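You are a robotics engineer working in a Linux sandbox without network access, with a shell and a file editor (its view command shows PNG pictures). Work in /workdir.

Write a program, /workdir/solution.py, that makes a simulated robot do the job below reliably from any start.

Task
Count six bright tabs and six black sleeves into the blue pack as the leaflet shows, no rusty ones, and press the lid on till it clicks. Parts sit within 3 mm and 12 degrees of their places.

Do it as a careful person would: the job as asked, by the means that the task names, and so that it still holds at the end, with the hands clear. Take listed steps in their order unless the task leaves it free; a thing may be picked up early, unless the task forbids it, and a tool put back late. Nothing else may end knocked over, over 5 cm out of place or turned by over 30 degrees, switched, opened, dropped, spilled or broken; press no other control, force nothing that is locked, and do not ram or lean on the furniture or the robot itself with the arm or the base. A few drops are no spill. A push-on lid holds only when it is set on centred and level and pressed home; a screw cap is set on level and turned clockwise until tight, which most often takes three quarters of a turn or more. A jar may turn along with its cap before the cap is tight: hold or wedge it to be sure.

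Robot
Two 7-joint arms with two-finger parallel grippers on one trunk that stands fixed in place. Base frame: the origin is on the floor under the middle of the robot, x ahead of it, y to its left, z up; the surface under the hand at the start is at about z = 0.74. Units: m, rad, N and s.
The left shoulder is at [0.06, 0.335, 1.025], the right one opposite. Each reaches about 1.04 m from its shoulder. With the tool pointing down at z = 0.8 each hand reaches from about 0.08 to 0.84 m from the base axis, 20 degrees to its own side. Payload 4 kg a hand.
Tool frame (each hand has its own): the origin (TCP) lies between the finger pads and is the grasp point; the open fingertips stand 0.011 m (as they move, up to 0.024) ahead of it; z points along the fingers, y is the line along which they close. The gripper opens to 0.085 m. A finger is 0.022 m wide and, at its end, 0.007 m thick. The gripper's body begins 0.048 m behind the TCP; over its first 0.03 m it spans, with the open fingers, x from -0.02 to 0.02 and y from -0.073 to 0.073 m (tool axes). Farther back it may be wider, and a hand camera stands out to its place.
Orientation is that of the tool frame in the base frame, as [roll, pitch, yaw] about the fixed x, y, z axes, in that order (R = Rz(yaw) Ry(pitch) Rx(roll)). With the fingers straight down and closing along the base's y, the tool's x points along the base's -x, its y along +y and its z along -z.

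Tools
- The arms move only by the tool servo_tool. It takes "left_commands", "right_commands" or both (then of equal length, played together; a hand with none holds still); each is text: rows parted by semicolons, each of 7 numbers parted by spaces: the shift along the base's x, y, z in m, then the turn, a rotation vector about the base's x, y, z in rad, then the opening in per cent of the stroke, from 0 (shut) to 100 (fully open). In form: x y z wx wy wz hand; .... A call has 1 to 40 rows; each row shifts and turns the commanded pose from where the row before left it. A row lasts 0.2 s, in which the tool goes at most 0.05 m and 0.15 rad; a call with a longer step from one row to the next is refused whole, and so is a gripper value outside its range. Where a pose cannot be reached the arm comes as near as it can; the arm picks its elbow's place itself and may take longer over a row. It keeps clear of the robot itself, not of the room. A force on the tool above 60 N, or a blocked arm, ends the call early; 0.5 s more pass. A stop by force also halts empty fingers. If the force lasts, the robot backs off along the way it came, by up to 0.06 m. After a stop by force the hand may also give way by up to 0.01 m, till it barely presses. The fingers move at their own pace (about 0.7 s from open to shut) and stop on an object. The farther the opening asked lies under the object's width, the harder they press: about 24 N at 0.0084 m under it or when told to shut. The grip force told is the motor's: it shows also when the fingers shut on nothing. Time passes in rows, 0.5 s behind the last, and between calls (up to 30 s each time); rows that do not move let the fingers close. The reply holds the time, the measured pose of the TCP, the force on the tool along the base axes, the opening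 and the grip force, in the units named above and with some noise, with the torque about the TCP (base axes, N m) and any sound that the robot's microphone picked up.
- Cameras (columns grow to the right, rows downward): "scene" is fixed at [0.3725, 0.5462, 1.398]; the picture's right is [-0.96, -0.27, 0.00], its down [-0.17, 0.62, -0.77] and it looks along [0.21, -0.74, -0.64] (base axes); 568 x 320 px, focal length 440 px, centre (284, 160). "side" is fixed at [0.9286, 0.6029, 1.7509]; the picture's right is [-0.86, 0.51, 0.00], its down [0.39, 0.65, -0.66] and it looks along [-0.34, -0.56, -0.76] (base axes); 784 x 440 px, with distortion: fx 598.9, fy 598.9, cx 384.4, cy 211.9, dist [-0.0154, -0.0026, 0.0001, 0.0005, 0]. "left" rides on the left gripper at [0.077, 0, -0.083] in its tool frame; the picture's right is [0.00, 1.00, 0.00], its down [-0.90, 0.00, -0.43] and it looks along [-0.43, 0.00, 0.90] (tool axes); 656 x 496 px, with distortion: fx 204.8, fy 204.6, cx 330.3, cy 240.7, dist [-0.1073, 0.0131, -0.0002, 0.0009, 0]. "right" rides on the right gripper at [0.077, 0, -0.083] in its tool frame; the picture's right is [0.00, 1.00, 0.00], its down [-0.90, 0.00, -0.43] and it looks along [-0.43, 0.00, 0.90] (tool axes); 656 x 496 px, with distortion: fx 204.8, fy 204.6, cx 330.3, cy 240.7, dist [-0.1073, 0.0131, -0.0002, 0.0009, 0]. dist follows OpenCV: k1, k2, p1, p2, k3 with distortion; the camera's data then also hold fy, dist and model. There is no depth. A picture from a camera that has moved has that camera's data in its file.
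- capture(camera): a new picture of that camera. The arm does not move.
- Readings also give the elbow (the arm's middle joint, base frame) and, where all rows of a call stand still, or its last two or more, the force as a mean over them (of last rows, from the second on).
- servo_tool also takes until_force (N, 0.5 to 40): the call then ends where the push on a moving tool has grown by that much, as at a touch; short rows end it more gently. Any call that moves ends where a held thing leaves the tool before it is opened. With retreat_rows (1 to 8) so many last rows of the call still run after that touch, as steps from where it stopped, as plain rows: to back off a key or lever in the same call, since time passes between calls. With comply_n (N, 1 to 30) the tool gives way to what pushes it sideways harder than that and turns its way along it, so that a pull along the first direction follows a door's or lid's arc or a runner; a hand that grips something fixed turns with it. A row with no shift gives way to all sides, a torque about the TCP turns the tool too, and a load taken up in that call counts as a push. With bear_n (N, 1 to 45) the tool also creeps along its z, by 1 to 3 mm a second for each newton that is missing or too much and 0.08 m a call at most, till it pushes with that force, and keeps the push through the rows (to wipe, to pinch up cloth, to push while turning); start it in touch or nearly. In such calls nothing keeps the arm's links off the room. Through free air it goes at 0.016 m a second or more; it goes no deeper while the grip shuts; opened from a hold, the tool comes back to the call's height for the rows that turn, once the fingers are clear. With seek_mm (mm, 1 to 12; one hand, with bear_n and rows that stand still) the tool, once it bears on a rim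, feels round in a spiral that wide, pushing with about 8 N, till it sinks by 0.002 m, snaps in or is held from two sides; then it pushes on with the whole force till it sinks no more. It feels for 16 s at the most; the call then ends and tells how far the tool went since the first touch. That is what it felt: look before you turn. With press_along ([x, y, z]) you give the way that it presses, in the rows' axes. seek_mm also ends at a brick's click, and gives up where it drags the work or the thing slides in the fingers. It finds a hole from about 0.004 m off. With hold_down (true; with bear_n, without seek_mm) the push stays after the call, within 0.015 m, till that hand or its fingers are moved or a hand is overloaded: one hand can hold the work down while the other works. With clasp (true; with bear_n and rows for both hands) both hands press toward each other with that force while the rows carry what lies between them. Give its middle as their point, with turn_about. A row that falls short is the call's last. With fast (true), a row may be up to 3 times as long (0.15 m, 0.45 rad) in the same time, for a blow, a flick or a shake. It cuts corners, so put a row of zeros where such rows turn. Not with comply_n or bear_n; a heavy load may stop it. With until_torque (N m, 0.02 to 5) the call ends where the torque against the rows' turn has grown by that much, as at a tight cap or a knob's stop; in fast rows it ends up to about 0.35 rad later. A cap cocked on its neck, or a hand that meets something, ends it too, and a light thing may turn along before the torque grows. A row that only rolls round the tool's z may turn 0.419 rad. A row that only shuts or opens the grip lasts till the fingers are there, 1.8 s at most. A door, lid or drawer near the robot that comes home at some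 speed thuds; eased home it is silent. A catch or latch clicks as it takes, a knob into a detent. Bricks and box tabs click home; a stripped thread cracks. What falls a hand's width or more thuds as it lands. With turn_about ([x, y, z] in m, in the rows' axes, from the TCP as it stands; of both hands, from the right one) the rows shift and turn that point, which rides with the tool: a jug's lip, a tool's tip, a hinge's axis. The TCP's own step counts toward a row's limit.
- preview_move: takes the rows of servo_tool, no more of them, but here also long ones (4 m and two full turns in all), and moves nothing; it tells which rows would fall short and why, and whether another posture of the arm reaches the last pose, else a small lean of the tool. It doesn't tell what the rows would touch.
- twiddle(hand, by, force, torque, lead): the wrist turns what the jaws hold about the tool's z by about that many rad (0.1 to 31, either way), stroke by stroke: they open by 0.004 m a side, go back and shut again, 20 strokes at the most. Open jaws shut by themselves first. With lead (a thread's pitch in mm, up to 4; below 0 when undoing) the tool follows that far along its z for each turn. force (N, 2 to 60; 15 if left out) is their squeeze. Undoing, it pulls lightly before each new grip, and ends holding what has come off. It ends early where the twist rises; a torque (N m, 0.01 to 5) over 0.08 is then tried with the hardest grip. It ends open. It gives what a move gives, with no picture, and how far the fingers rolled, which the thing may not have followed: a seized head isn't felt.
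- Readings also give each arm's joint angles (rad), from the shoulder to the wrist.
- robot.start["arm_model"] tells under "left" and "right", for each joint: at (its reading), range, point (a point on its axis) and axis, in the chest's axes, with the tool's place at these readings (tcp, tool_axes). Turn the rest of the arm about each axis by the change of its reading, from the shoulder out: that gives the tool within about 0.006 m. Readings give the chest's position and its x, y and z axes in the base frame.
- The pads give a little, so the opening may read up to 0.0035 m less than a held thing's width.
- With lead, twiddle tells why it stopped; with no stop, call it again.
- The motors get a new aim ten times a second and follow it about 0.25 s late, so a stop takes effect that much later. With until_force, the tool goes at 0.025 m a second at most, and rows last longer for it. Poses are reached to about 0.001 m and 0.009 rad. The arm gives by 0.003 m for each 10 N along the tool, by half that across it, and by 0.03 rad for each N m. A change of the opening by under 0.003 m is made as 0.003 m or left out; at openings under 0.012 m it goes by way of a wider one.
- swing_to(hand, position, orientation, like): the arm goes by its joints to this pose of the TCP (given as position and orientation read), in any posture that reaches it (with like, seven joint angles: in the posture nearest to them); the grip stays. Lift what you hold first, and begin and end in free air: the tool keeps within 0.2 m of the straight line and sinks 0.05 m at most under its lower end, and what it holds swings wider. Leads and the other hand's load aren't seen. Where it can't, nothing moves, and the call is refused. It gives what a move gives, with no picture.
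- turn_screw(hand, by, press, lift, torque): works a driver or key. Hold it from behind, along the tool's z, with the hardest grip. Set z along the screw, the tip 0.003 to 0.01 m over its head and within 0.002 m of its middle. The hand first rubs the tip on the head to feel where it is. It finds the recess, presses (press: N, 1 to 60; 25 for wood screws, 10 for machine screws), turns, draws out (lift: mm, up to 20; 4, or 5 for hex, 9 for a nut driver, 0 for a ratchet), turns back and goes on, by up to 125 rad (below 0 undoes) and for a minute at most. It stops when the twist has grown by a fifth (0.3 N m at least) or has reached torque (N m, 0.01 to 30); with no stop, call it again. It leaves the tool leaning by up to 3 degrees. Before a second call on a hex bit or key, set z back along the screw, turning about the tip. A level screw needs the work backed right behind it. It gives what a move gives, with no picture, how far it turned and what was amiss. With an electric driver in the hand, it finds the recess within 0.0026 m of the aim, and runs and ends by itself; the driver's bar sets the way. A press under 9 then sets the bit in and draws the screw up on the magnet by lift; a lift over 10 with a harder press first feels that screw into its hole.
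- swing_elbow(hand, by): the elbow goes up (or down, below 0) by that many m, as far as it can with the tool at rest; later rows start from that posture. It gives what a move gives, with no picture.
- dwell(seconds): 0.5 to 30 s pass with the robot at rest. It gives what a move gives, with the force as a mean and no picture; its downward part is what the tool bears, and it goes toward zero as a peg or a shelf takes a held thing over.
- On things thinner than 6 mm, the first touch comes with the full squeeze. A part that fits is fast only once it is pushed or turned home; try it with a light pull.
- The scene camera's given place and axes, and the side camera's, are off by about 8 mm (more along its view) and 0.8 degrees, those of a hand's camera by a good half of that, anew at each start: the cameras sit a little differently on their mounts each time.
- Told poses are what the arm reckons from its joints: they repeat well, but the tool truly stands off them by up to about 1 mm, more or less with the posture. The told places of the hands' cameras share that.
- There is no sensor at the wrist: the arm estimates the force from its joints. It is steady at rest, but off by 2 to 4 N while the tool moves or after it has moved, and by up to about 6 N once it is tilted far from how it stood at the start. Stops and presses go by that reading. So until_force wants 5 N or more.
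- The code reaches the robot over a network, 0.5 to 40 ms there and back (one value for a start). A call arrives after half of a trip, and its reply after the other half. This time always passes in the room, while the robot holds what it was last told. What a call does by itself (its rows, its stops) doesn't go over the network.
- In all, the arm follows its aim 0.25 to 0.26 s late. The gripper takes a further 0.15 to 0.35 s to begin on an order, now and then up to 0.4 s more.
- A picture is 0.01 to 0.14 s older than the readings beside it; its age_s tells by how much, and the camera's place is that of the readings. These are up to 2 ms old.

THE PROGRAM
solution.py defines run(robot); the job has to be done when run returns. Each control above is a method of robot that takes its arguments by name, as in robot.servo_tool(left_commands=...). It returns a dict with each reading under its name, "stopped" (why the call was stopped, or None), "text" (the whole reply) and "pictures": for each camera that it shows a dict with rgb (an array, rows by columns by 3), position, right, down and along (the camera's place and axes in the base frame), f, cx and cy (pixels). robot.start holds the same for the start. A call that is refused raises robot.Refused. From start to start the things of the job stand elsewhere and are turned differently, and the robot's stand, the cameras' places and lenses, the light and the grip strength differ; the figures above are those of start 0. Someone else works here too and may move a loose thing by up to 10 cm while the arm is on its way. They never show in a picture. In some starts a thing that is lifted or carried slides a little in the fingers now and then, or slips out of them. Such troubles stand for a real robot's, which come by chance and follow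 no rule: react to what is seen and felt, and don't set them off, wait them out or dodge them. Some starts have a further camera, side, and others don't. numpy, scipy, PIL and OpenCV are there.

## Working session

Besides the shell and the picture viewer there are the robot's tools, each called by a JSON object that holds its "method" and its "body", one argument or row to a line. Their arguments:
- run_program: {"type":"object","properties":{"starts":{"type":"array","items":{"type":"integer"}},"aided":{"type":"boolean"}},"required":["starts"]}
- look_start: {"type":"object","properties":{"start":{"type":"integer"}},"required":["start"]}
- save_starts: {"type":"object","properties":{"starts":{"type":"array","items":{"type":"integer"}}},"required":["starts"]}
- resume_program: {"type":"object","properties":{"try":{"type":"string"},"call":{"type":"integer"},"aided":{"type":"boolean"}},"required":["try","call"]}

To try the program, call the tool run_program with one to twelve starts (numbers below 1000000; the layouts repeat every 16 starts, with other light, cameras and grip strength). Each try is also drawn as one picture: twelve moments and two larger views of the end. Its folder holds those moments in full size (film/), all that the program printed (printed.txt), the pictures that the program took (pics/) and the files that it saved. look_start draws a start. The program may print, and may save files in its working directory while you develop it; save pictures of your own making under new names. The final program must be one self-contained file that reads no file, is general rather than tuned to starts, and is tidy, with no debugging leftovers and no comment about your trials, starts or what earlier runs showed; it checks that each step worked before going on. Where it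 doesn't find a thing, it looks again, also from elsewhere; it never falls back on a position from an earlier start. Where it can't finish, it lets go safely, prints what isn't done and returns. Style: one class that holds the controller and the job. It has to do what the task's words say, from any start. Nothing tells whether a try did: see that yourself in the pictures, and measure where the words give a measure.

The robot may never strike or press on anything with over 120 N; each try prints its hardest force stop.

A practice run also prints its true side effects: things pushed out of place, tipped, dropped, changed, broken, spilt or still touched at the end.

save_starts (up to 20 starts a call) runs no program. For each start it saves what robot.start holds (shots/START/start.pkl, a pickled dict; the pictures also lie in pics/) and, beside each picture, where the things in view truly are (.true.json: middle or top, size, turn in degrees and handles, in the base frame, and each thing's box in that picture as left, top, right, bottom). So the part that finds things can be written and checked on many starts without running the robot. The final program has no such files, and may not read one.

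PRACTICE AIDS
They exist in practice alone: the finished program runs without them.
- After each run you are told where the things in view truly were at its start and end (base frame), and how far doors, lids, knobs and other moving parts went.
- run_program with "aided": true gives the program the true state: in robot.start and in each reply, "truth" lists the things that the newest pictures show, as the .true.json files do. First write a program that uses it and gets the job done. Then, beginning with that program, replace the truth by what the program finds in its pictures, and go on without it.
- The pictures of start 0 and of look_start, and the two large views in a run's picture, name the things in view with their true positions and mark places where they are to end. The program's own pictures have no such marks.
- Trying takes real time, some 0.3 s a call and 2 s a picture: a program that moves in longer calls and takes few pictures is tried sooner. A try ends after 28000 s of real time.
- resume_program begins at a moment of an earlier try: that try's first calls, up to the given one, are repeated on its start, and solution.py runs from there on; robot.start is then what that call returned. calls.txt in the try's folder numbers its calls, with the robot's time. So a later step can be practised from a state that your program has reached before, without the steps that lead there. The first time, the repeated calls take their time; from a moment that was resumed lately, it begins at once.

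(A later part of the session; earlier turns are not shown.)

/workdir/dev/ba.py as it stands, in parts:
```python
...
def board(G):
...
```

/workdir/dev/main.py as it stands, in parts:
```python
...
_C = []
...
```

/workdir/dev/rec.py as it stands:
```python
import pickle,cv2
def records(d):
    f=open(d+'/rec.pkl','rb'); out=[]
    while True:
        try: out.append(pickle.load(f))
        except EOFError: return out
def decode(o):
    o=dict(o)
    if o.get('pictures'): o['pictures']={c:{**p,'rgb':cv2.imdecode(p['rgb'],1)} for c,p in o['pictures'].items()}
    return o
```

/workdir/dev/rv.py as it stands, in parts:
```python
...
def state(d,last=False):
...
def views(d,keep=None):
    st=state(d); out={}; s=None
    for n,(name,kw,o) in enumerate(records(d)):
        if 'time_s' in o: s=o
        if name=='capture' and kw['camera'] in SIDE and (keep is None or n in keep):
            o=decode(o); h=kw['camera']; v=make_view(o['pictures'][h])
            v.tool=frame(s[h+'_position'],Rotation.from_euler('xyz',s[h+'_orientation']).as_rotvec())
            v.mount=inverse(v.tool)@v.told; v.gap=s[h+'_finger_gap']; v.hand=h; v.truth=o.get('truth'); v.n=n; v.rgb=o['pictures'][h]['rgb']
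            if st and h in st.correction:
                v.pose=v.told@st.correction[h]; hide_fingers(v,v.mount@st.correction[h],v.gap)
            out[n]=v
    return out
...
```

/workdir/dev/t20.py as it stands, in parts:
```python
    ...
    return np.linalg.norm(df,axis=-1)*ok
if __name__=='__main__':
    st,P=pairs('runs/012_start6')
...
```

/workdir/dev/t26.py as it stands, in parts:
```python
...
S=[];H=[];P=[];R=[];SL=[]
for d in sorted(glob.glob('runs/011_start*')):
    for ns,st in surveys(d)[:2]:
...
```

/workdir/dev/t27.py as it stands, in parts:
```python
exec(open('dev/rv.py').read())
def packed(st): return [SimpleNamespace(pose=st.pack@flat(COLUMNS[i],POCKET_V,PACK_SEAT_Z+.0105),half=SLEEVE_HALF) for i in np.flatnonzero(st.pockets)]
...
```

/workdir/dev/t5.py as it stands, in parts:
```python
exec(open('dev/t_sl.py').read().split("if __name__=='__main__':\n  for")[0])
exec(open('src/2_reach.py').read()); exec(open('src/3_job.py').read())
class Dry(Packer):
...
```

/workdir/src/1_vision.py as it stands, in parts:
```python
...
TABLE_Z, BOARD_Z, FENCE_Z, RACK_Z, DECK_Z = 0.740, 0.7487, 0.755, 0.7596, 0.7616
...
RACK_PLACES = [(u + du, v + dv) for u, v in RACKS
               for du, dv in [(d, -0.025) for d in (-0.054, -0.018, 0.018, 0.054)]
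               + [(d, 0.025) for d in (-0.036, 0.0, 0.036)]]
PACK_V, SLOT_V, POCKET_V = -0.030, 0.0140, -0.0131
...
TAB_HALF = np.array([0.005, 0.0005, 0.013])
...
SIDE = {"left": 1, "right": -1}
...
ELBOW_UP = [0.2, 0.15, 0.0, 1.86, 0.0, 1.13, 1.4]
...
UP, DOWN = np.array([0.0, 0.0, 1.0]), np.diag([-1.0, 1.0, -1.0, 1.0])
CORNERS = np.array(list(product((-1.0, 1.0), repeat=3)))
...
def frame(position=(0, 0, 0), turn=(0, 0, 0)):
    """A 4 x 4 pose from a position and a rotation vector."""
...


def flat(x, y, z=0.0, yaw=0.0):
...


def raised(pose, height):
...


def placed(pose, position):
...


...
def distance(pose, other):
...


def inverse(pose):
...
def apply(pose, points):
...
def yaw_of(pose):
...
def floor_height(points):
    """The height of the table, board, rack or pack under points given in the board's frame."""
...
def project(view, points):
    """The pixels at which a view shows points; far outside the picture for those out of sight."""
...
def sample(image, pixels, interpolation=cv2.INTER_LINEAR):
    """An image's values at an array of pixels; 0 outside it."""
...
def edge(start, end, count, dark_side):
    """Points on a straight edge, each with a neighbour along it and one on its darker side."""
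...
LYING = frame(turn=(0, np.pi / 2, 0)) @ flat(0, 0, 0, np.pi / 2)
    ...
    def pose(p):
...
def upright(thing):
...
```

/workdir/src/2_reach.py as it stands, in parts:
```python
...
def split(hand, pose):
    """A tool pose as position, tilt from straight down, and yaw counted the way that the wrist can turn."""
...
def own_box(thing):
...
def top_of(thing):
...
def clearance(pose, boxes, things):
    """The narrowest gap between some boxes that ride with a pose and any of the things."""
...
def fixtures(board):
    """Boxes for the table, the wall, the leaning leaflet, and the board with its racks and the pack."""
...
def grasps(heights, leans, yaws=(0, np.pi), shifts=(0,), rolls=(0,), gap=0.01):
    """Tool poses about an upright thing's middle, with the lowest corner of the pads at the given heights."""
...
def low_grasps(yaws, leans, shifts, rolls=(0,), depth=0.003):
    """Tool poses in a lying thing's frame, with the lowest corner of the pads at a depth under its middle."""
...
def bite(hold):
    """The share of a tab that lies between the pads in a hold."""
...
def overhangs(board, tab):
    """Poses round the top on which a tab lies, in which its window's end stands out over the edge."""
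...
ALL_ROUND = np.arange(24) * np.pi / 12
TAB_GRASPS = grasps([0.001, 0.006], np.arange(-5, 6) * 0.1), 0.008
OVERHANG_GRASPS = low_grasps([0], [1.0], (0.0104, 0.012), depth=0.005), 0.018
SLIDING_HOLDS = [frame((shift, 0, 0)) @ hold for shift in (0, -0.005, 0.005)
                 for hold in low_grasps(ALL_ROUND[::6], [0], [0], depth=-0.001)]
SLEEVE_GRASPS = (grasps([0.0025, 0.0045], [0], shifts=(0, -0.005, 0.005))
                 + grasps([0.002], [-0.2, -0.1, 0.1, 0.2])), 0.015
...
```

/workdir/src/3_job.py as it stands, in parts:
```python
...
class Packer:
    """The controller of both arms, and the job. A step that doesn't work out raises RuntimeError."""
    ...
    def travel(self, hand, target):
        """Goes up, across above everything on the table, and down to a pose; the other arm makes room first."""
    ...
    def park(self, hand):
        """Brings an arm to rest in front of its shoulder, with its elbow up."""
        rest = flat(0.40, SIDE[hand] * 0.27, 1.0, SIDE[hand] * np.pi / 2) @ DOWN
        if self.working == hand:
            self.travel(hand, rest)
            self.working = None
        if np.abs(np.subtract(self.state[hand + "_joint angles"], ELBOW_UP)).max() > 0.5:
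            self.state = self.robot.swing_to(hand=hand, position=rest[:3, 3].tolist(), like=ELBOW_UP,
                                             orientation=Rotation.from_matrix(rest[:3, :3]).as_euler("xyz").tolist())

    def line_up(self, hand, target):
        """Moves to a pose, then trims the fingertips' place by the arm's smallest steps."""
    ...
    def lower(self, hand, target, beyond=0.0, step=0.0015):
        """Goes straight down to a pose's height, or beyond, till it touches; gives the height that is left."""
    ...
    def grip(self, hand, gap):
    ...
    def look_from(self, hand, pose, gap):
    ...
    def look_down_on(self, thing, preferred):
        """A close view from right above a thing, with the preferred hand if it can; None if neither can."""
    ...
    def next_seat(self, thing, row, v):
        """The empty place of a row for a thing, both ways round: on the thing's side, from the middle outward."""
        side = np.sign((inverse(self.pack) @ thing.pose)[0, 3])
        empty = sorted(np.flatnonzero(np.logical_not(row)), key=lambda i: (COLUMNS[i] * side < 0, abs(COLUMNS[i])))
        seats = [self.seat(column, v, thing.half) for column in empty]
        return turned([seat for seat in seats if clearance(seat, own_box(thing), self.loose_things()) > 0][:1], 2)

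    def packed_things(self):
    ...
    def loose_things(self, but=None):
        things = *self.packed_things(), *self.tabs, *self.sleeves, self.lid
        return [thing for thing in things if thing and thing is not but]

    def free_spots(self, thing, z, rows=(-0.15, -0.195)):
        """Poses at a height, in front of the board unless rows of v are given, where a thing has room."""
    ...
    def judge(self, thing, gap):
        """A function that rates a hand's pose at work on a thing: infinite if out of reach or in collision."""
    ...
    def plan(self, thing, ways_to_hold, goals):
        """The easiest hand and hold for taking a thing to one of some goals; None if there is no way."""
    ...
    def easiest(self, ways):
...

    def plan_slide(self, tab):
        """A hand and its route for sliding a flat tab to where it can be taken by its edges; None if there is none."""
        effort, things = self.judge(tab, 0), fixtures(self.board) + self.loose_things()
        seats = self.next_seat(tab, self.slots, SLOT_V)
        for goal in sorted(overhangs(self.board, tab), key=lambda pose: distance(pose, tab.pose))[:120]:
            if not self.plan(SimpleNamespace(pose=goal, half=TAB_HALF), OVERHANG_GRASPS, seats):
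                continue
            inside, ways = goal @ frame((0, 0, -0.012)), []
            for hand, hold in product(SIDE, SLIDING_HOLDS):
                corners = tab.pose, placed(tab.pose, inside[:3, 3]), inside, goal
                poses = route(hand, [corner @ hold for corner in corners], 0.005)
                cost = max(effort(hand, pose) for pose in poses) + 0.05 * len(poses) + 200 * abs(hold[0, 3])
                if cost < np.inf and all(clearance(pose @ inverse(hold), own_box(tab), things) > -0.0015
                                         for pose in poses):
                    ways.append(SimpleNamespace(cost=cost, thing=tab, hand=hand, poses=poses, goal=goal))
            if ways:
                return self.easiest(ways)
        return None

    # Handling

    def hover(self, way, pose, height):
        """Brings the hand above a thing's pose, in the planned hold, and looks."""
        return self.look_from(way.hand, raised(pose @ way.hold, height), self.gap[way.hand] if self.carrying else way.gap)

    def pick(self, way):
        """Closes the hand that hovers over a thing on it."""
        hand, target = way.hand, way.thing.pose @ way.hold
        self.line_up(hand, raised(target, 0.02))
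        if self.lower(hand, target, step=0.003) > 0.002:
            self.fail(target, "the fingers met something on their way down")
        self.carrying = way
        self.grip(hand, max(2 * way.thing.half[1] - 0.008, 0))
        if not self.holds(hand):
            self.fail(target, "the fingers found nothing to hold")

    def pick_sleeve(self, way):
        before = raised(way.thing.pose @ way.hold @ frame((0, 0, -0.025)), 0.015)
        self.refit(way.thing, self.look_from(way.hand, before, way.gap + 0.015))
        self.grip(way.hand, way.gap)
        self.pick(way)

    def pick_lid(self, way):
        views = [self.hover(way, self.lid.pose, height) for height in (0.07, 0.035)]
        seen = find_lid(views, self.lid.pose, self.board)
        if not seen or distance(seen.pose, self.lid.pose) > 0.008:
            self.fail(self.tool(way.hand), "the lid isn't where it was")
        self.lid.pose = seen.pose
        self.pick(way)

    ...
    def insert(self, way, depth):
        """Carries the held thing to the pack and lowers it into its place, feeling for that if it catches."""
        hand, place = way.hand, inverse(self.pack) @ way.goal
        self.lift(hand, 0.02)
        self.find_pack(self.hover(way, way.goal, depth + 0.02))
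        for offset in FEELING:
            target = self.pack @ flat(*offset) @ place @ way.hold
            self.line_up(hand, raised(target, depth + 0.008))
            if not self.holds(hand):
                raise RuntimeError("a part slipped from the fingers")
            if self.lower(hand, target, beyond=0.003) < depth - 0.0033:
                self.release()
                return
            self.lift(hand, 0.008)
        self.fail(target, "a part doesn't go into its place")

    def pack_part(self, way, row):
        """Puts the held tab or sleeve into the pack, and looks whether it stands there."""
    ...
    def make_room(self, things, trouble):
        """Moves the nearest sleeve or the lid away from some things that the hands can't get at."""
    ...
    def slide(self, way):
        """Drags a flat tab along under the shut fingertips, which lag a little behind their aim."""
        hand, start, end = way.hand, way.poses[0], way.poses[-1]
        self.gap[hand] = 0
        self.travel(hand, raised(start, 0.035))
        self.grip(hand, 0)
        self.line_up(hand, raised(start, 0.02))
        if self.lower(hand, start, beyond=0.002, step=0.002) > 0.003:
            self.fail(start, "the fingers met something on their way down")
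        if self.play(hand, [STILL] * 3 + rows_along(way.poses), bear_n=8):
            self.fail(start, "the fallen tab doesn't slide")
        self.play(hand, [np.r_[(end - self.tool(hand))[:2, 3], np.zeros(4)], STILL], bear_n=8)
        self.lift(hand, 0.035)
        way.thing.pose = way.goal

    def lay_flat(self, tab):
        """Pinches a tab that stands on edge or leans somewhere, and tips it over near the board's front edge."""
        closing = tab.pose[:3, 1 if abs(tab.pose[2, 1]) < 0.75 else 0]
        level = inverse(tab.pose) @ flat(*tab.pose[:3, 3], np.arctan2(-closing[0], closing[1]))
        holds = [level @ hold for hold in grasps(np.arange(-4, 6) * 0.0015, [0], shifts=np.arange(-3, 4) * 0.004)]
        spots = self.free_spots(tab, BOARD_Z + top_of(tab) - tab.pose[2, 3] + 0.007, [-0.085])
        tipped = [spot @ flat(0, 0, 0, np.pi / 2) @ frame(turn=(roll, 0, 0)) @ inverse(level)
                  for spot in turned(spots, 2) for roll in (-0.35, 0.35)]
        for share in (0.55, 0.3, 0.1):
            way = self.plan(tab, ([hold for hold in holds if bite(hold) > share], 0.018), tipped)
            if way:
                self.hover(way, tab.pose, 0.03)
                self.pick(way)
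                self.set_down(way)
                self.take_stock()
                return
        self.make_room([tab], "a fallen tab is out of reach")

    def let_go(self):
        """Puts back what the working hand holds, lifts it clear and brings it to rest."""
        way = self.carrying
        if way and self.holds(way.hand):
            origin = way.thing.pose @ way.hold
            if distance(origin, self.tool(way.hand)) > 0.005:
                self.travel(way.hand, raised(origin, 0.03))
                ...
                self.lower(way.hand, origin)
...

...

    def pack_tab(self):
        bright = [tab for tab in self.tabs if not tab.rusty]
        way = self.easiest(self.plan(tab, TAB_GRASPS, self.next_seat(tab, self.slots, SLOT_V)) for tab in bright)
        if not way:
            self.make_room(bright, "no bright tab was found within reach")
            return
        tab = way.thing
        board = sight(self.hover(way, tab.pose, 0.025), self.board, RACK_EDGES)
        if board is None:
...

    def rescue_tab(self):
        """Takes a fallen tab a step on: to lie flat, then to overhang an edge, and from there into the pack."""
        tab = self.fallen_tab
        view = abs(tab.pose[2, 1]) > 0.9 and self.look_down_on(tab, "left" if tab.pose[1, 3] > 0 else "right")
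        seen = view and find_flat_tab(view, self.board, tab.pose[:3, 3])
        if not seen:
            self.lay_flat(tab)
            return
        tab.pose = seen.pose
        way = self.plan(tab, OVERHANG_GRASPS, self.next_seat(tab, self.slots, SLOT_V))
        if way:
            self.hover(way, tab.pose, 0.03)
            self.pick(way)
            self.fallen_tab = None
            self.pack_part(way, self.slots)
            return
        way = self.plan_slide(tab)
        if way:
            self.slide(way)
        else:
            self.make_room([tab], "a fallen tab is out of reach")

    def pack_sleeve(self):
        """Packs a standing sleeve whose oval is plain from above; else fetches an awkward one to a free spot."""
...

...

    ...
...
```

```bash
                self.closed = True
                break
        self.lift(hand, 0.05)
        if not self.closed:
            raise RuntimeError("the lid didn't click")

    def step(self):
        if self.fallen_tab:
            self.rescue_tab()
        elif not all(self.slots):
            self.pack_tab()
        elif not all(self.pockets):
            self.pack_sleeve()
        else:
            self.put_lid_on()

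    def attempt(self, *actions):
        """Does some actions in turn; tells whether they all worked out."""
        try:
            for action in actions:
                action()
        except (RuntimeError, self.robot.Refused) as trouble:
            print(f"Setback: {trouble}.")
            return False
        return True

    def work(self):
        """Packs step by step; after a setback it lets go and takes stock again."""
        worked, setbacks = False, 0
        for _ in range(MOST_STEPS):
            worked = self.attempt(self.step) if worked else self.attempt(self.let_go, self.take_stock)
            setbacks += not worked
            if self.closed or setbacks > MOST_SETBACKS:
                break
        if not any(self.attempt(self.let_go) for _ in range(3)):
            print("Not done: the hands aren't clear.")
        if self.closed:
            print("Done: six tabs and six sleeves are packed, and the lid clicked.")
        else:
            print(f"Not done: {self.slots.count(False)} tabs and {self.pockets.count(False)} sleeves are missing "
                  "from the pack, and the lid isn't pressed on.")


def run(robot):
    Packer(robot).work()
E
python3 - <<'E'
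def sub(a,b):
    global s
    assert s.count(a)==1,(s.count(a),a); s=s.replace(a,b)
def between(a,b,new):
    global s
    i=s.index(a); j=s.index(b,i) if b else len(s); s=s[:i]+new+s[j:]
p='/workdir/src/1_vision.py'; s=open(p).read()
sub('from itertools import product','from copy import deepcopy\nfrom itertools import product')
sub('OPEN, PAD_HALF, TRAVEL_Z = 0.085, 0.011, 0.85','OPEN, PAD_HALF, STILL = 0.085, 0.011, np.zeros(6)')
sub('def find_tabs(views, board, places):\n    """The tabs that stand at some places of the racks,','def find_tabs(views, board):\n    """The tabs that stand in the racks,')
sub('    for place in places:\n        pose = board @ flat(*place, RACK','    for place in RACK_PLACES:\n        pose = board @ flat(*place, RACK')
sub(' place=place,','')
between('def fit_flat_tab(','def sight(','''def match_flat_tab(image, step, reach):
    """How well a tab's outline and window fit a plan view, at each shift within reach pixels of its middle."""
    def at(x, y):
        row, column = np.round(np.array([y, x]) / step).astype(int) + len(image) // 2
        return image[row - reach:row + reach + 1, column - reach:column + reach + 1]

    scores = []
    for s in (-1, 1):
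        sides = [at(x, s * 0.0058) - at(x, s * 0.0042) for x in np.linspace(-0.011, 0.011, 7)]
        ends = [at(s * 0.0138, y) - at(s * 0.0122, y) for y in np.linspace(-0.0035, 0.0035, 7)]
        slit = [(at(x, s * 0.0021) - at(x, 0)) * (at(x, s * 0.0021) - at(x, s * 0.0041))
                for x in np.linspace(0.0025, 0.0095, 5)]
        scores += [np.tanh(np.linalg.norm(steps, axis=-1) / 0.2).mean(axis=0) for steps in (sides, ends)]
        scores.append(np.tanh(np.sqrt(np.maximum(np.sum(slit, axis=-1), 0)) / 0.15).mean(axis=0))
    return np.prod(scores, axis=0) ** (1 / len(scores))


def find_flat_tab(view, board, near):
    """The tab that lies flat near a point, with its z toward the window's end; None if there is none."""
    step, reach, best = 0.0004, 20, (-1.0, None)
    floor = floor_height(apply(inverse(board), near))
    patch = grid((-0.024, 0.0241), (-0.024, 0.0241), step)
    for yaw in np.radians(np.arange(0, 360, 3)):
        pose = flat(*near[:2], floor + TAB_HALF[1], yaw)
        score = match_flat_tab(np.log(sample(view.colour, project(view, apply(pose, patch))) + np.float32(25)), step, reach)
        row, column = np.unravel_index(np.argmax(score), score.shape)
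        if score.max() > best[0]:
            best = score.max(), pose @ flat((column - reach) * step, (row - reach) * step) @ LYING
    score, pose = best
    level = floor_height(apply(inverse(board) @ pose, TAB_FACE * 0.9)).max() == floor
    return SimpleNamespace(pose=pose, half=TAB_HALF, share=score) if score > 0.7 and level else None


''')
open(p,'w').write(s)
p='/workdir/src/2_reach.py'; s=open(p).read()
between('def path(','def strain(','''def route(hand, corners, step):
    """Poses from the first of some corners through the others, no more than a row apart."""
    poses = [corners[0]]
    for start, end in zip(corners, corners[1:]):
        first, last = split(hand, start), split(hand, end)
        way = last - first
        count = np.ceil(max(np.linalg.norm(way[:3]) / step, (np.linalg.norm(way[3:6]) + abs(way[6])) / 0.14))
        poses += [frame(p[:3], p[3:6]) @ flat(0, 0, 0, p[6]) @ DOWN for p in np.linspace(first, last, int(count) + 1)[1:]]
    return poses


def rows_along(poses):
    """The shifts and turns that lead from each pose to the next, and a last row to come to rest."""
    return [np.r_[(b - a)[:3, 3], turn_of(b @ inverse(a))] for a, b in zip(poses, poses[1:])] + [STILL]


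''')
open(p,'w').write(s)
E
cat > dev/main.py <<'E'


def _fmt(c, t):
    if not t: return 'None'
    P = inverse(c.board) @ t.pose; up = P[2, 2] > .9
    if not up: P = P @ inverse(LYING)
    return f"({P[0,3]*1000:.1f},{P[1,3]*1000:.1f},{P[2,3]*1000:.1f},y{np.degrees(yaw_of(P)):.0f}{'' if up else ' L%.2f' % P[2,2]} s{getattr(t,'share',0):.2f})"
def _truth(c, key, near=None):
    T = [t for t in (c.robot.truth or []) if key in t['name'] and (near is None or np.linalg.norm(t['centre'] - near) < .02 and 'board' not in t['name'] and 'blue' not in t['name'])]
    return ' '.join('(%.1f,%.1f,%.0f,y%.0f,t%d)' % (*(apply(inverse(c.board), t['centre']) * 1000), t['yaw'] - np.degrees(yaw_of(c.board)), t['tilt']) for t in T)
def _trace(name):
    f = getattr(Packer, name)
    def g(c, *a, **k):
        LOG('>', name, *[f'{x.hand} cost{x.cost:.1f} lean{np.degrees(np.arccos(-.99999*(x.thing.pose@x.hold)[2,2])):.0f}/{np.degrees(np.arccos(-.99999*(x.goal@x.hold)[2,2])):.0f} {_fmt(c, x.thing)}' if hasattr(x, 'hold')
                         else f'{x.hand} n{len(x.poses)} to {_fmt(c, SimpleNamespace(pose=x.goal))}' if hasattr(x, 'poses') else _fmt(c, x) if hasattr(x, 'half') else x for x in a if not isinstance(x, (list, np.ndarray, float)) and not hasattr(x, 'grey')])
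        try: out = f(c, *a, **k)
        except RuntimeError as e:
            if name in ('step', 'take_stock', 'let_go'): LOG('!!', name, e)
            raise
        finally:
            if name in ('step', 'take_stock'):
                _pk.dump({k: v for k, v in vars(c).items() if k not in ('robot', 'state', 'first_stock')}, open(f'state_{c.robot.n}.pkl', 'wb'))
        if name == 'take_stock':
            LOG('= stock', ''.join('R' if t.rusty else 'b' for t in c.tabs), ''.join(str(int(x)) for x in c.slots + c.pockets), *[_fmt(c, s) for s in c.sleeves], 'lid', _fmt(c, c.lid), 'fallen', _fmt(c, c.fallen_tab))
        if name == 'refit': LOG('= refit', _fmt(c, out), _truth(c, 'sleeve', out.pose[:3, 3]))
        if name == 'pick_lid': LOG('= lid', _fmt(c, c.lid), _truth(c, 'lid'))
        if name == 'pack_part': LOG('= packed', _truth(c, '', a[0].goal[:3, 3]))
        return out
    setattr(Packer, name, g)
for _n in 'step take_stock tour look_down_on look_for_lid refit pick pick_lid set_down insert pack_part make_room slide lay_flat let_go rescue_tab press_lid park'.split(): _trace(_n)
_lower = Packer.lower
def _low(c, *a, **k):
    out = _lower(c, *a, **k); LOG('= left %.1f' % (out * 1000)); return out
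Packer.lower = _low
_fft = find_flat_tab
def find_flat_tab(view, board, near):
    out = _fft(view, board, near); LOG('= flat', _fmt(_C[0], out), _truth(_C[0], 'tab', near)); return out
_C = []
_init = Packer.__init__
def _ini(c, r): _init(c, r); _C[:] = [c]
Packer.__init__ = _ini
def run(robot):
    c = Packer(Rec(robot)); t0 = _time.process_time()
    c.work()
    print('cpu', round(_time.process_time() - t0))
E
sh dev/build.sh dev/main.py && python3 -m pyflakes solution.py 2>&1 | head; awk 'length>120' src/*.py; df -h /workdir | tail -1; du -sh runs
```

```text
python3.13: No module named pyflakes
        score = match_flat_tab(np.log(sample(view.colour, project(view, apply(pose, patch))) + np.float32(25)), step, reach)
        poses += [frame(p[:3], p[3:6]) @ flat(0, 0, 0, p[6]) @ DOWN for p in np.linspace(first, last, int(count) + 1)[1:]]
                    best = SimpleNamespace(cost=cost, first=first, thing=thing, hand=hand, hold=hold, goal=goal, gap=gap)
        return self.look_from(way.hand, raised(pose @ way.hold, height), self.gap[way.hand] if self.carrying else way.gap)
/dev/vda        252G  4.1G   78G   5% /
2.4G	runs
```

```bash
cd /workdir && cat > dev/t28.py <<'E'
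exec(open('dev/rv.py').read())
class Dry(Packer):
    def tool(s,h): return s.T[h]
    def play(s,h,rows,**k):
        for r in rows: r=np.array(r); s.T[h]=placed(frame(turn=r[3:])@s.T[h],s.T[h][:3,3]+r[:3])
        s.rows+=len(rows)
    def holds(s,h): return True
    def look(s,h): return 1
    def move(s,h,*t,**k):
        if len(t)>3: s.out+='~'
        Packer.move(s,h,*t,**k)
    def find_pack(s,v): pass
    def count(s,v): pass
    def refit(s,sl,v): return SimpleNamespace(pose=sl.pose,share=1)
    def pick(s,w):
        t=w.thing; T=t.pose@w.hold; G=w.goal@w.hold; tag='LID' if t is s.lid else 'T' if t.half[1]<.001 else 'S' if upright(t) else 'Ly'
        s.out+=f' {tag}{w.hand[0]}{np.degrees(np.arccos(-T[2,2]*.99999)):.0f}/{np.degrees(np.arccos(-G[2,2]*.99999)):.0f}:{w.cost:.1f}'.replace('0/0:',':'); Packer.pick(s,w)
    def set_down(s,w): Packer.set_down(s,w); s.out+='>st'
    def slide(s,w): s.out+=f' slide{w.hand[0]}{len(w.poses)}'+str((apply(inverse(s.board),w.goal[:3,3])*1000).round()); Packer.slide(s,w)
    def press_lid(s,h): s.closed=True
    def take_stock(s): t=s.fallen_tab; t.pose=flat(*t.pose[:2,3],BOARD_Z+.0005,2.5)@LYING
sight=lambda v,p,e:p
shows_tab=shows_sleeve=lambda *a:True
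find_lid=lambda v,p,b:SimpleNamespace(pose=p)
def dry(d):
    c=Dry(SimpleNamespace(start={h+k:v for h in SIDE for k,v in (('_joint angles',ELBOW_UP),('_finger_gap',.008))})); vars(c).update(vars(state(d))); c.out=''; c.rows=0; c.working=None
    c.T={h:flat(0.40,SIDE[h]*0.27,1.0,SIDE[h]*np.pi/2)@DOWN for h in SIDE}; c.lid.level=True
    for s in c.sleeves: s.awkward=not upright(s)
    if len(c.tabs)==7: c.tabs.append(SimpleNamespace(pose=c.board@flat(*RACK_PLACES[0],.764),half=TAB_HALF,rusty=False))
    return c
if __name__=='__main__':
  for d in sorted(glob.glob('runs/011_start*'))+['runs/012_start%d'%i for i in (1,6,9,10)]:
    if sys.argv[1:] and d.split('start')[1] not in sys.argv[1:]: continue
    c=dry(d); t=time.time()
    try:
        for i in range(30):
            if not c.closed: c.step()
    except RuntimeError as e: c.out+=' !! '+str(e)
    print(d[-2:],c.out,round(time.time()-t),'s',c.rows)
E
python3 dev/t28.py
```

```text
t0  Tr:0.5 Tr:0.8 Tr:1.2 Tr:1.2 Tl:1.4 Tl:1.3 Sl:2.1 Sl:2.2 Sl6/6:3.2 Sr:1.7 Sr:2.0 Sr17/17:3.9>st Sr:2.1 LIDr:0.7 2 s 1297
11  Tl:1.3 Tl:1.4 Tl:1.5 Tr6/6:2.6 Tr:1.8 Tr:2.1 Sr:2.4 Sr:2.5 Sl:2.4 Sl:2.4 Sr17/17:4.7>st Sl:2.1 Lyr60/30:7.4>st Sr:2.3 LIDr:1.4 2 s 1406
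12  Tl:1.5 Tl:1.6 Tl:2.8 Tr6/6:2.6 Tr:1.8 Tr:2.0 Sr:2.6 Sr:2.5 Sl:2.7 Sl:2.4 Lyl26/26:7.3>st Lyl54/36:6.1>st Sl:2.2 Lyr:2.0>st Lyr54/36:6.1>st Sr:2.3 LIDl5/5:2.6>st LIDl:0.9 2 s 1589
15  Tr:0.5 Tr:0.7 Tr:0.7 Tr:0.9 Tl:1.2 Tl:1.0 Sl:2.2 Sl:2.1 Sr:2.1 Sr:2.1 Sl9/9:2.9>st Sr:2.1 Lyr:1.5>st Lyr54/36:6.3>st Sr:2.2 LIDr:0.5 3 s 1437
t2  Tr:0.5 Tr:0.7 Tr:0.7 Tr:1.1 Tl:1.0 Tl:0.8 Sl:1.9 Sl:1.9 Sl:2.0 Sl:2.1 Sr:1.8 Sr11/11:3.6 LIDr:0.9 1 s 1187
t3  Tl:0.6 Tl:0.8 Tl:1.3 Tr:1.1 Tr:0.8 Tr:0.9 Sr:2.1 Sr:2.1 Sl:2.0 Sl:2.1 Sl:3.2 Sl:2.4 LIDr6/6:2.0 1 s 1221
t4  Tr:0.7 Tr:0.9 Tr:1.0 Tr:1.8 Tl17/17:4.0 Tl11/11:3.7 Sr:1.9 Sr:1.9 Sr:2.3 Sr6/6:3.4 Sl6/6:4.0 Lyl26/26:6.2>st Lyl54/36:6.2>st Sr:2.1 LIDr:1.3 2 s 1366
t5  Tl:1.5 Tl:1.6 Tl:1.7 Tr:2.0 Tr:1.6 Tr:1.9 Sr:2.5 Sr:2.4 Sr6/6:3.5 Sl:2.4 Sl:2.3 Sl17/17:3.8>st Sl:2.2 LIDl21/21:4.6>st LIDr:1.1 2 s 1348
t7  Tr:0.7 Tr:0.9 Tr:1.0 Tr:1.4 Tl:1.7 Tl:1.6 Sl:2.5 Sl:2.4 Sr:2.0 Sr:2.5 Sr9/9:2.4>st Sr:1.9 Lyr:0.8>st Lyr54/36:6.1>st Sr:1.9 LIDr11/11:2.4 2 s 1422
t8  Tr:1.0 Tr:1.2 Tr:1.9 Tl6/6:2.6 Tl6/6:2.4 Tl:2.1 Sl:2.7 Sl:3.4 Sr:2.0 Sr:2.0 Sr:2.0 Sr26/26:5.0>st Sr:2.3 LIDr8/8:3.0>st LIDr:0.7 2 s 1349
t1  Tr:0.7 Tr:0.8 Tr:0.9 Tl:1.2 Tl:0.9 Tl:0.9 Sl:2.0 Sl:2.0 Sl:2.2 Sr:1.9 Sr:2.4 Sr11/11:5.7 LIDl6/6:2.1 1 s 1185
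t6  Tr:0.5 Tr:0.7 Tr:0.8 Tr:1.0 Tl:1.7 Tl:1.6 Sl:3.4 Sl:3.8 Sl:2.2 Sr:1.9 Sr:1.9 Sr9/9:2.5>st Sr:1.8 LIDr5/5:2.5>st LIDr:0.2 2 s 1299
t9  Tr:0.7 Tr:0.9 Tr:1.0 Tr:1.5 Tr11/11:3.6 Tl11/11:4.4 Sr:1.9 Sr:1.9 Sr:2.0 Sr:2.4 Sl6/6:4.3 Lyl54/36:8.5>st Sr:2.3 LIDr5/5:2.5>st LIDr:0.3 2 s 1382
10  Tr:0.8 Tr:1.0 Tr:1.1 Tr:1.9 Tl11/11:3.4 Tl11/11:3.6 Sr:2.0 Sr:2.1 Sr:2.1 Sr:2.2 Sl6/6:4.0 Sl17/17:3.6>st Sr:2.3 LIDr5/5:2.5>st LIDr:0.4 3 s 1351
```

```bash
cd /workdir && cat > dev/t29.py <<'E'
exec(open('dev/t28.py').read().split("if __name__")[0])
rng=np.random.default_rng(1); _C=[0]
find_flat_tab=lambda v,b,n:_C[0].fallen_tab
bad=0;tot=0
for d in sorted(glob.glob('runs/011_start*')):
  for k in range(5):
    c=dry(d); _C[0]=c
    for i in range(rng.integers(0,6)): c.step()
    t=[t for t in c.tabs if not t.rusty][0]; c.tabs=[o for o in c.tabs if o is not t]; side=np.sign((inverse(c.board)@t.pose)[0,3])
    while True:
        p=np.array([side*rng.uniform(.0,.24),rng.uniform(-.06,.02),0]); p[2]=floor_height(p)+.0005
        tab=SimpleNamespace(pose=c.board@flat(*p,rng.uniform(0,6.28))@LYING,half=TAB_HALF)
        if p[2] not in (.7555,.7535) and clearance(tab.pose,own_box(tab),fixtures(c.board)+c.loose_things())>-1e-5: break
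    c.fallen_tab=tab; c.out=''; t0=time.time(); y=np.degrees(yaw_of(inverse(c.board)@tab.pose@inverse(LYING)))
    try:
        for i in range(5):
            if c.fallen_tab: c.step()
    except RuntimeError as e: c.out+=' !! '+str(e)
    tot+=1; bad+=bool(c.fallen_tab)
    print(d[-2:],''.join(str(int(x)) for x in c.slots),(p*1000).round(),round(y),c.out,round(time.time()-t0),'s')
print(bad,tot)
E
python3 dev/t29.py
```

```text
t0 000110 [-228.  -48.  760.] -19  Sl:0.2>st !! a fallen tab is out of reach 11 s
t0 011110 [-181.  -17.  760.] 119  slidel24[-250.  -16.  760.] Tl57/33:10.8 2 s
t0 001110 [-73. -24. 762.] 48  slider25[-69. -24. 762.] Tl57/33:11.1 0 s
t0 001111 [-97. -44. 749.] 94  Sl:0.2>st !! a fallen tab is out of reach 6 s
t0 001000 [-67. -21. 762.] -7  slider29[-69. -20. 762.] Tl57/33:8.1 0 s
11 111110 [231.  -2. 760.] -165  slider21[232. -45. 760.] Tl57/33:10.8 0 s
11 111110 [ 39.  18. 749.] -174  !! a fallen tab is out of reach 0 s
11 011000 [-28. -10. 762.] -81  slidel12[-27. -50. 762.] Tr57/33:12.7 0 s
11 011000 [-110.  -55.  749.] -129  Lyr60/30:7.4>st !! a fallen tab is out of reach 7 s
11 111100 [205. -13. 760.] 94  slider36[239. -45. 760.] Tl57/33:11.0 2 s
12 111000 [-122.  -19.  760.] -89  slidel18[-120.  -19.  760.] Tr57/33:10.7 0 s
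12 111111 [189. -45. 760.] -71  slider10[189. -45. 760.] Tl57/33:11.1 0 s
12 111000 [-210.  -22.  760.] 99  slidel32[-236.  -45.  760.] Tr57/33:13.2 0 s
12 011000 [-201.  -37.  760.] 77  slidel33[-236.  -45.  760.] Tr57/33:13.3 0 s
12 111110 [193.  17. 760.] 54  slider33[193. -45. 760.] Tl57/33:11.1 0 s
15 001111 [-116.   12.  760.] 152  slidel27[-120.   11.  760.] Tr57/33:14.9 0 s
15 001111 [ -6.  -6. 762.] -29  slider35[-69. -28. 762.] Tl57/33:13.3 0 s
15 001111 [-39. -30. 762.] 114  slider17[-69. -28. 762.] Tl57/33:13.3 0 s
15 001000 [-43. -28. 762.] 2  slider30[-69. -28. 762.] Tl57/33:10.3 0 s
15 011111 [-63. -26. 762.] 38  slider24[-69. -28. 762.] Tl57/33:11.3 0 s
t2 001110 [-194.  -33.  760.] -164  slidel18[-212.  -45.  760.] Tr57/33:12.9 0 s
t2 001111 [-62. -54. 762.] 93  slidel40[ 69. -51. 762.] Tr57/33:11.1 1 s
t2 011111 [-167.  -50.  760.] 135  Sl:0.2>st Sl:0.2>st Sl:0.6>st !! a fallen tab is out of reach 35 s
t2 011111 [-141.    7.  760.] -99  slidel28[-120.  -46.  760.] Tr57/33:12.2 0 s
t2 001111 [-49. -37. 762.] 113  slidel41[ 69. -40. 762.] Tr57/33:11.6 1 s
t3 111000 [-186.    3.  760.] -87  slidel13[-185.  -45.  760.] Tr57/33:13.8 0 s
t3 111110 [220.  -5. 760.] -180  slider22[216. -45. 760.] Tl57/33:13.0 0 s
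t3 111100 [ 19. -21. 762.] 77  slider22[ 69. -20. 762.] Tr57/33:10.8 0 s
t3 011000 [-121.    3.  760.] 106  slidel21[-120.    3.  760.] Tr57/33:10.9 0 s
t3 001000 [-185.  -18.  760.] 54  slidel30[-216.  -45.  760.] Tr57/33:11.0 0 s
t4 001000 [-166.  -18.  760.] 111  slidel39[-204.  -45.  760.] Tr57/33:9.3 1 s
t4 111111 [-237.    1.  760.] 129  slidel12[-250.   -0.  760.] Tl57/33:10.6 0 s
t4 011111 [-73.  20. 749.] 94  Sr:1.7>st !! a fallen tab is out of reach 1 s
t4 001111 [-204.  -12.  760.] -70  slidel12[-204.  -45.  760.] Tr57/33:12.3 0 s
t4 011111 [-31. -42. 762.] -158  slider16[-19. -50. 762.] Tl57/33:14.8 0 s
t5 111000 [ 93.   3. 749.] -142  LIDr11/11:4.6>st !! a fallen tab is out of reach 6 s
t5 011000 [-176.  -12.  760.] 103  slidel31[-197.  -45.  760.] Tr57/33:11.7 2 s
t5 111111 [188. -40. 760.] 27  slider23[204. -45. 760.] Tl57/33:12.9 0 s
t5 111111 [130.   2. 760.] -170  slider11[120. -19. 760.] Tl57/33:11.1 0 s
t5 111111 [162. -14. 760.] 57  slider30[138. -45. 760.] Tl57/33:13.5 0 s
t7 001000 [-37. -19. 762.] 52  slider25[-69. -28. 762.] Tl57/33:10.0 0 s
t7 111111 [-11. -46. 762.] 69  slider35[ 43. -50. 762.] Tl57/33:11.6 0 s
t7 001111 [-191.   -6.  760.] -56  slidel16[-208.  -45.  760.] Tr57/33:19.4 0 s
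t7 001111 [-62. -39. 762.] 104  slider16[-69. -40. 762.] Tl57/33:11.5 0 s
t7 001111 [-178.   -8.  760.] -142  slidel19[-208.  -45.  760.] Tr57/33:19.4 0 s
t8 001000 [ -8. -26. 762.] -113  slider10[ -8. -50. 762.] Tl57/33:9.8 0 s
t8 001100 [-93. -58. 749.] 29  slidel38[-179. -105.  749.] Tr57/33:11.9 0 s
t8 001000 [-52. -27. 762.] 167  slidel8[-69. -28. 762.] Tl57/33:7.9 0 s
t8 111111 [-15. -53. 762.] -13  slider17[-16. -50. 762.] Tl57/33:13.1 0 s
t8 111111 [-181.  -33.  760.] 48  slidel26[-197.  -45.  760.] Tr57/33:11.5 1 s
7 50
```

```bash
cd /workdir && cat > dev/ed.py <<'E'
class Ed:
    def __init__(s,p): s.p='/workdir/'+p; s.s=open(s.p).read()
    def sub(s,a,b):
        assert s.s.count(a)==1,(s.s.count(a),a); s.s=s.s.replace(a,b); s.save()
    def between(s,a,b,new):
        i=s.s.index(a); j=s.s.index(b,i+1) if b else len(s.s); s.s=s.s[:i]+new+s.s[j:]; s.save()
    def save(s): open(s.p,'w').write(s.s)
V,R,J=Ed('src/1_vision.py'),Ed('src/2_reach.py'),Ed('src/3_job.py')
E
python3 - <<'E'
exec(open('/workdir/dev/ed.py').read())
J.between('    def plan_slide(','    # Handling','''    def plan_slide(self, tab):
        """The easiest of many routes for sliding a flat tab to where it can be taken by its edges, or None."""
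        (holds, gap), seats = OVERHANG_GRASPS, self.next_seat(tab, self.slots, SLOT_V)
        sliding, taking = self.judge(tab, 0), self.judge(tab, gap)
        things, to_board = fixtures(self.board) + self.loose_things(but=tab), inverse(self.board)

        def lies_free(pose):
            support = floor_height(apply(to_board @ pose, 0.003 * CORNERS)).min()
            return support > pose[2, 3] - 0.001 and clearance(pose, own_box(tab), things) > -0.0015

        ends = [(min((taking(hand, goal @ holds[0]) + taking(hand, seat @ holds[0]) for hand in SIDE for seat in seats),
                     default=np.inf) + 30 * distance(goal, tab.pose), goal) for goal in overhangs(self.board, tab)]
        ends = sorted((end for end in ends if end[0] < np.inf), key=lambda end: end[0])
        random, ways = np.random.default_rng(len(self.failed)), []
        for _ in range(6000 if ends else 0):
            hand, hold = str(random.choice(list(SIDE))), random.choice(SLIDING_HOLDS)
            cost, goal = ends[int(len(ends) * random.random() ** 3)]
            turning = tab.pose[:3, 3] + self.board[:3, :2] @ random.normal(0, (0.03, 0.08)) * random.random()
            corners = tab.pose, placed(tab.pose, turning), placed(goal, turning), goal @ frame((0, 0, -0.006)), goal
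            poses = route(hand, [corner @ hold for corner in corners], 0.005)
            if all(sliding(hand, pose) < np.inf and lies_free(pose @ inverse(hold)) for pose in poses):
                cost += max(sliding(hand, pose) for pose in poses) + 0.05 * len(poses) + 300 * np.hypot(*hold[::2, 3])
                ways.append(SimpleNamespace(cost=cost, thing=tab, hand=hand, poses=poses, goal=goal))
            if len(ways) > 200:
                break
        return self.easiest(ways)

''')
R.between('SLIDING_HOLDS','SLEEVE_GRASPS','''SLIDING_HOLDS = [frame((across, 0, along)) @ hold for across in (0, -0.005, 0.005) for along in (0, -0.008, 0.008)
                 for hold in low_grasps(ALL_ROUND[::6], [0], [0], depth=-0.001)]
''')
J.sub('''        things = *self.packed_things(), *self.tabs, *self.sleeves, self.lid''','''        things = *self.packed_things(), *self.tabs, *self.sleeves, self.lid, self.fallen_tab''')
J.sub('''        return turned([seat for seat in seats if clearance(seat, own_box(thing), self.loose_things()) > 0][:1], 2)''','''        free = [seat for seat in seats if clearance(seat, own_box(thing), self.loose_things(but=thing)) > 0]
        return turned(free[:1], 2)''')
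J.between('    def lay_flat(','    def let_go(','')
J.sub('''    def plan_slide(''','''    def plan_tipping(self, tab):
        """A way to pinch a tab that stands on edge or leans, and to tip it over near the board's front edge."""
        closing = tab.pose[:3, 1 if abs(tab.pose[2, 1]) < 0.75 else 0]
        level = inverse(tab.pose) @ flat(*tab.pose[:3, 3], np.arctan2(-closing[0], closing[1]))
        holds = [level @ hold for hold in grasps(np.arange(-4, 6) * 0.0015, [0], shifts=np.arange(-3, 4) * 0.004)]
        spots = self.free_spots(tab, BOARD_Z + top_of(tab) - tab.pose[2, 3] + 0.007, [-0.085])
        tipped = [spot @ flat(0, 0, 0, np.pi / 2) @ frame(turn=(roll, 0, 0)) @ inverse(level)
                  for spot in turned(spots, 2) for roll in (-0.35, 0.35)]
        ways = (self.plan(tab, ([hold for hold in holds if bite(hold) > share], 0.018), tipped)
                for share in (0.55, 0.3, 0.1))
        return next(filter(None, ways), None)

    def plan_slide(''')
J.between('    def pack_tab(','        tab = way.thing','''    def pack_tab(self):
        bright = [tab for tab in self.tabs if not tab.rusty]
        way = self.easiest(self.plan(tab, TAB_GRASPS, self.next_seat(tab, self.slots, SLOT_V)) for tab in bright)
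        if not way:
            self.make_room([self.fallen_tab] if self.fallen_tab else bright, "no bright tab was found within reach")
            return
''')
J.between('    def rescue_tab(','    def pack_sleeve(','''    def rescue_tab(self):
        """Takes a fallen tab one step on: to lie flat, to overhang an edge, into the pack; tells whether it could."""
        tab = self.fallen_tab
        view = abs(tab.pose[2, 1]) > 0.9 and self.look_down_on(tab, "left" if tab.pose[1, 3] > 0 else "right")
        seen = view and find_flat_tab(view, self.board, tab.pose[:3, 3])
        if seen:
            tab.pose = seen.pose
            if way := self.plan(tab, OVERHANG_GRASPS, self.next_seat(tab, self.slots, SLOT_V)):
                self.pick(way)
                self.fallen_tab = None
                self.pack_part(way, self.slots)
            elif way := self.plan_slide(tab):
                self.slide(way)
        elif way := self.plan_tipping(tab):
            self.pick(way)
            self.set_down(way)
            self.take_stock()
        return bool(way)

''')
J.sub('''        if self.fallen_tab:
            self.rescue_tab()
        elif not all(self.slots):''','''        if self.fallen_tab and self.rescue_tab():
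            return
        if not all(self.slots):''')
J.between('    def hover(','        if self.lower(hand, target, step=0.003)','''    def hover(self, way, height):
        """Brings the open hand above a thing, in the planned hold, and looks."""
        return self.look_from(way.hand, raised(way.thing.pose @ way.hold, height), way.gap)

    def approach(self, hand, target, gap):
        """Lines the hand up just above a pose, with its fingers at an opening."""
        self.gap[hand] = gap
        if hand != self.working or np.abs(target - self.tool(hand)).max() > 0.05:
            self.travel(hand, raised(target, 0.03))
        if abs(self.state[hand + "_finger_gap"] - gap) > 0.002:
            self.grip(hand, gap)
        self.line_up(hand, raised(target, 0.02))

    def pick(self, way):
        hand, target = way.hand, way.thing.pose @ way.hold
        self.approach(hand, target, way.gap)
''')
J.sub('''        self.grip(way.hand, way.gap)
        self.pick(way)''','''        self.pick(way)''')
J.sub('self.hover(way, self.lid.pose, height)','self.hover(way, height)')
J.sub('self.hover(way, tab.pose, 0.025)','self.hover(way, 0.025)')
J.sub('self.hover(way, way.goal, depth + 0.02)','self.look_from(hand, raised(way.goal @ way.hold, depth + 0.02), self.gap[hand])')
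J.sub('''        self.gap[hand] = 0
        self.travel(hand, raised(start, 0.035))
        self.grip(hand, 0)
        self.line_up(hand, raised(start, 0.02))
''','''        self.approach(hand, start, 0)
''')
J.sub('''                    best = SimpleNamespace(cost=cost, first=first, thing=thing, hand=hand, hold=hold, goal=goal, gap=gap)''','''                    best = SimpleNamespace(thing=thing, hand=hand, hold=hold, gap=gap, goal=goal,
                                           first=first, cost=cost)''')
V.sub('''        score = match_flat_tab(np.log(sample(view.colour, project(view, apply(pose, patch))) + np.float32(25)), step, reach)''','''        image = np.log(sample(view.colour, project(view, apply(pose, patch))) + np.float32(25))
        score = match_flat_tab(image, step, reach)''')
R.sub('''        poses += [frame(p[:3], p[3:6]) @ flat(0, 0, 0, p[6]) @ DOWN for p in np.linspace(first, last, int(count) + 1)[1:]]''','''        for p in np.linspace(first, last, int(count) + 1)[1:]:
            poses.append(frame(p[:3], p[3:6]) @ flat(0, 0, 0, p[6]) @ DOWN)''')
E
sed -i 's/p=np.array(\[side\*rng.uniform(.0,.24),/p=np.array([side*(rng.uniform(.0,.24) if k%2 else rng.uniform(.085,.115)),/' dev/t29.py; python3 dev/t29.py | cut -c1-150
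```

```text
Still running in the background as job /tmp/bash_jobs.1000/4ccc2f8f4ada (pid 3796).
```

```bash
cd /workdir && kill -- -$(cat /tmp/bash_jobs.1000/4ccc2f8f4ada/pid); timeout 100 python3 -u dev/t29.py > /tmp/o.txt; cut -c1-150 /tmp/o.txt
```

```text
t0 001110 [-93.   0. 749.] 101  slidel56[-265.   43.  749.] Tl57/33:10.1 22 s
t0 011111 [-116.   18.  760.] -14  Tl:1.2 Tr:1.4 !! no bright tab was found within reach 25 s
```

```bash
cd /workdir && python3 - <<'E'
exec(open('/workdir/dev/ed.py').read())
J.between('    def plan_slide(','    # Handling','''    def handy_overhangs(self, tab):
        """The poses over an edge from which a flat tab could be packed, each with its cost, the easiest first."""
        (hold, _), gap = OVERHANG_GRASPS
        effort, seats = self.judge(tab, gap), self.next_seat(tab, self.slots, SLOT_V)
        packing = {hand: min((effort(hand, seat @ hold) for seat in seats), default=np.inf) for hand in SIDE}
        rated = [(min(effort(hand, goal @ hold) + packing[hand] for hand in SIDE) + 30 * distance(goal, tab.pose), goal)
                 for goal in overhangs(self.board, tab)]
        return sorted((pair for pair in rated if pair[0] < np.inf), key=lambda pair: pair[0])

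    def plan_slide(self, tab):
        """A way to slide a flat tab to an edge, by a point where it is turned; None if no sampled one is free."""
        effort, things = self.judge(tab, 0), fixtures(self.board) + self.loose_things(but=tab)

        def free(hand, hold, pose):
            lying = pose @ inverse(hold)
            return (floor_height(apply(inverse(self.board) @ lying, 0.003 * CORNERS)).min() > lying[2, 3] - 0.001
                    and clearance(lying, own_box(tab), things) > -0.0015 and effort(hand, pose) < np.inf)

        starts = [(hand, hold) for hand in SIDE for hold in SLIDING_HOLDS if effort(hand, tab.pose @ hold) < np.inf]
        ends, random, ways = self.handy_overhangs(tab), np.random.default_rng(len(self.failed)), []
        for _ in range(4000 if starts and ends else 0):
            hand, hold = starts[random.integers(len(starts))]
            cost, goal = ends[int(len(ends) * random.random() ** 3)]
            turning = tab.pose[:3, 3] + self.board[:3, :2] @ random.normal(0, (0.03, 0.1)) * random.random()
            corners = tab.pose, placed(tab.pose, turning), placed(goal, turning), goal @ frame((0, 0, -0.006)), goal
            if len(ways) < 40 and all(free(hand, hold, corner @ hold) for corner in corners[1:]):
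                poses = route(hand, [corner @ hold for corner in corners], 0.005)
                if all(free(hand, hold, pose) for pose in poses[2:]):
                    cost += max(effort(hand, pose) for pose in poses) + 0.05 * len(poses) + 300 * np.hypot(*hold[::2, 3])
                    ways.append(SimpleNamespace(thing=tab, hand=hand, poses=poses, goal=goal, cost=cost))
        return self.easiest(ways)

''')
E
timeout 300 python3 -u dev/t29.py > /tmp/o.txt; cut -c1-150 /tmp/o.txt | grep -v '76[02]\.\] -*[0-9]*  slide'
```

```text
t0 001110 [-93.   0. 749.] 101  slidel57[-265.   47.  749.] Tl57/33:10.1 5 s
t0 001000 [-101.  -38.  749.] 58  slidel62[-246. -105.  749.] Tr57/33:9.3 4 s
t0 001110 [-103.  -39.  749.] -58  slidel48[-246. -105.  749.] Tr57/33:12.3 6 s
11 111111 [100. -19. 749.] -89  Tr6/6:2.4 Tr:2.2 Sr:0.4>st slider28[ 167. -105.  749.] Tl57/33:11.2 21 s
11 011111 [-91.   4. 749.] 69  Tl:1.2 Tl:1.6 Tr6/6:2.6 Tr:2.0 Tr:2.3 21 s
11 001000 [-99.  12. 749.] 152  slidel46[-265.   63.  749.] Tl57/33:7.6 5 s
12 111110 [ 92.   1. 749.] 76  Tr6/6:2.4 Tr:2.1 !! no bright tab was found within reach 11 s
12 001000 [-104.  -30.  749.] -99  slidel26[-155. -105.  749.] Tr57/33:9.0 5 s
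12 011111 [-91.  20. 749.] 88  Tl:2.9 Tr6/6:2.6 Tr:2.0 Tr:2.2 LIDl5/5:2.4>st 17 s
15 111111 [-93. -54. 749.] 93  Tl:1.2 Tl:1.0 Sl:0.4>st slidel49[-265.  -86.  749.] Tl57/33:10.5 13 s
15 011111 [-103.    7.  749.] -99  slidel81[-265.  106.  749.] Tl57/33:10.2 5 s
15 001110 [-108.    3.  749.] -87  slidel56[-265.   86.  749.] Tl57/33:9.9 4 s
t2 111111 [-94.   2. 749.] -171  Tl:0.9 Sl:0.7>st LIDr:1.0>st slidel57[-265.   47.  749.] Tl57/33:10.6 11 s
t2 111111 [-91.  19. 749.] -87  Sl:0.7>st LIDr:1.0>st slidel55[-265.   55.  749.] Tl57/33:10.6 15 s
t2 011111 [-93.   8. 749.] -142  Tl:0.9 Tl:0.9 Sl:0.7>st LIDr:1.0>st slidel49[-265.   75.  749.] 23 s
t3 111110 [108. -58. 749.] 161  slidel88[-265. -102.  749.] Tl57/33:10.3 5 s
t3 011111 [-103.    9.  749.] -96  Tr:1.1 Tr:1.0 Tr:1.1 Sl:0.7>st slidel62[-265.   90.  749.] 34 s
t3 011111 [-18.  17. 749.] -166  Tl:0.4 Tl:1.4 Tr:1.1 Tr:1.0 Tr:1.1 23 s
t3 111110 [103. -39. 749.] 95  Tr:0.9 Tr:0.9 !! no bright tab was found within reach 10 s
t4 011111 [-88.  -1. 749.] -126  Tl17/17:4.0 Sr:1.8>st Sr:0.3>st !! no bright tab was found within reach 6 s
t4 011111 [-88.  17. 749.] -89  Tr:1.0 Tr17/17:4.5 Tl17/17:4.5 Sr:1.8>st !! no bright tab was found within reach 1 s
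t4 011111 [-81.  10. 749.] 151  Tr:1.0 Tr17/17:4.5 Tl17/17:4.5 Sr:1.8>st Sr:0.3>st 3 s
t4 001111 [-108.  -55.  749.] 60  slidel54[-265.  -82.  749.] Tl57/33:9.9 3 s
t5 011111 [-89.  19. 749.] 1  Tl:1.4 Tl:1.9 Tr:2.0 Tr:1.8 Tr:2.1 12 s
t5 011111 [-14.  -9. 762.] 17  Tl:2.3 Tr:2.4 Tr:1.8 Tr:2.1 LIDl21/21:4.6>st 1 s
t5 111000 [-102.    4.  749.] 96  slidel64[-202. -105.  749.] Tr57/33:14.0 3 s
```

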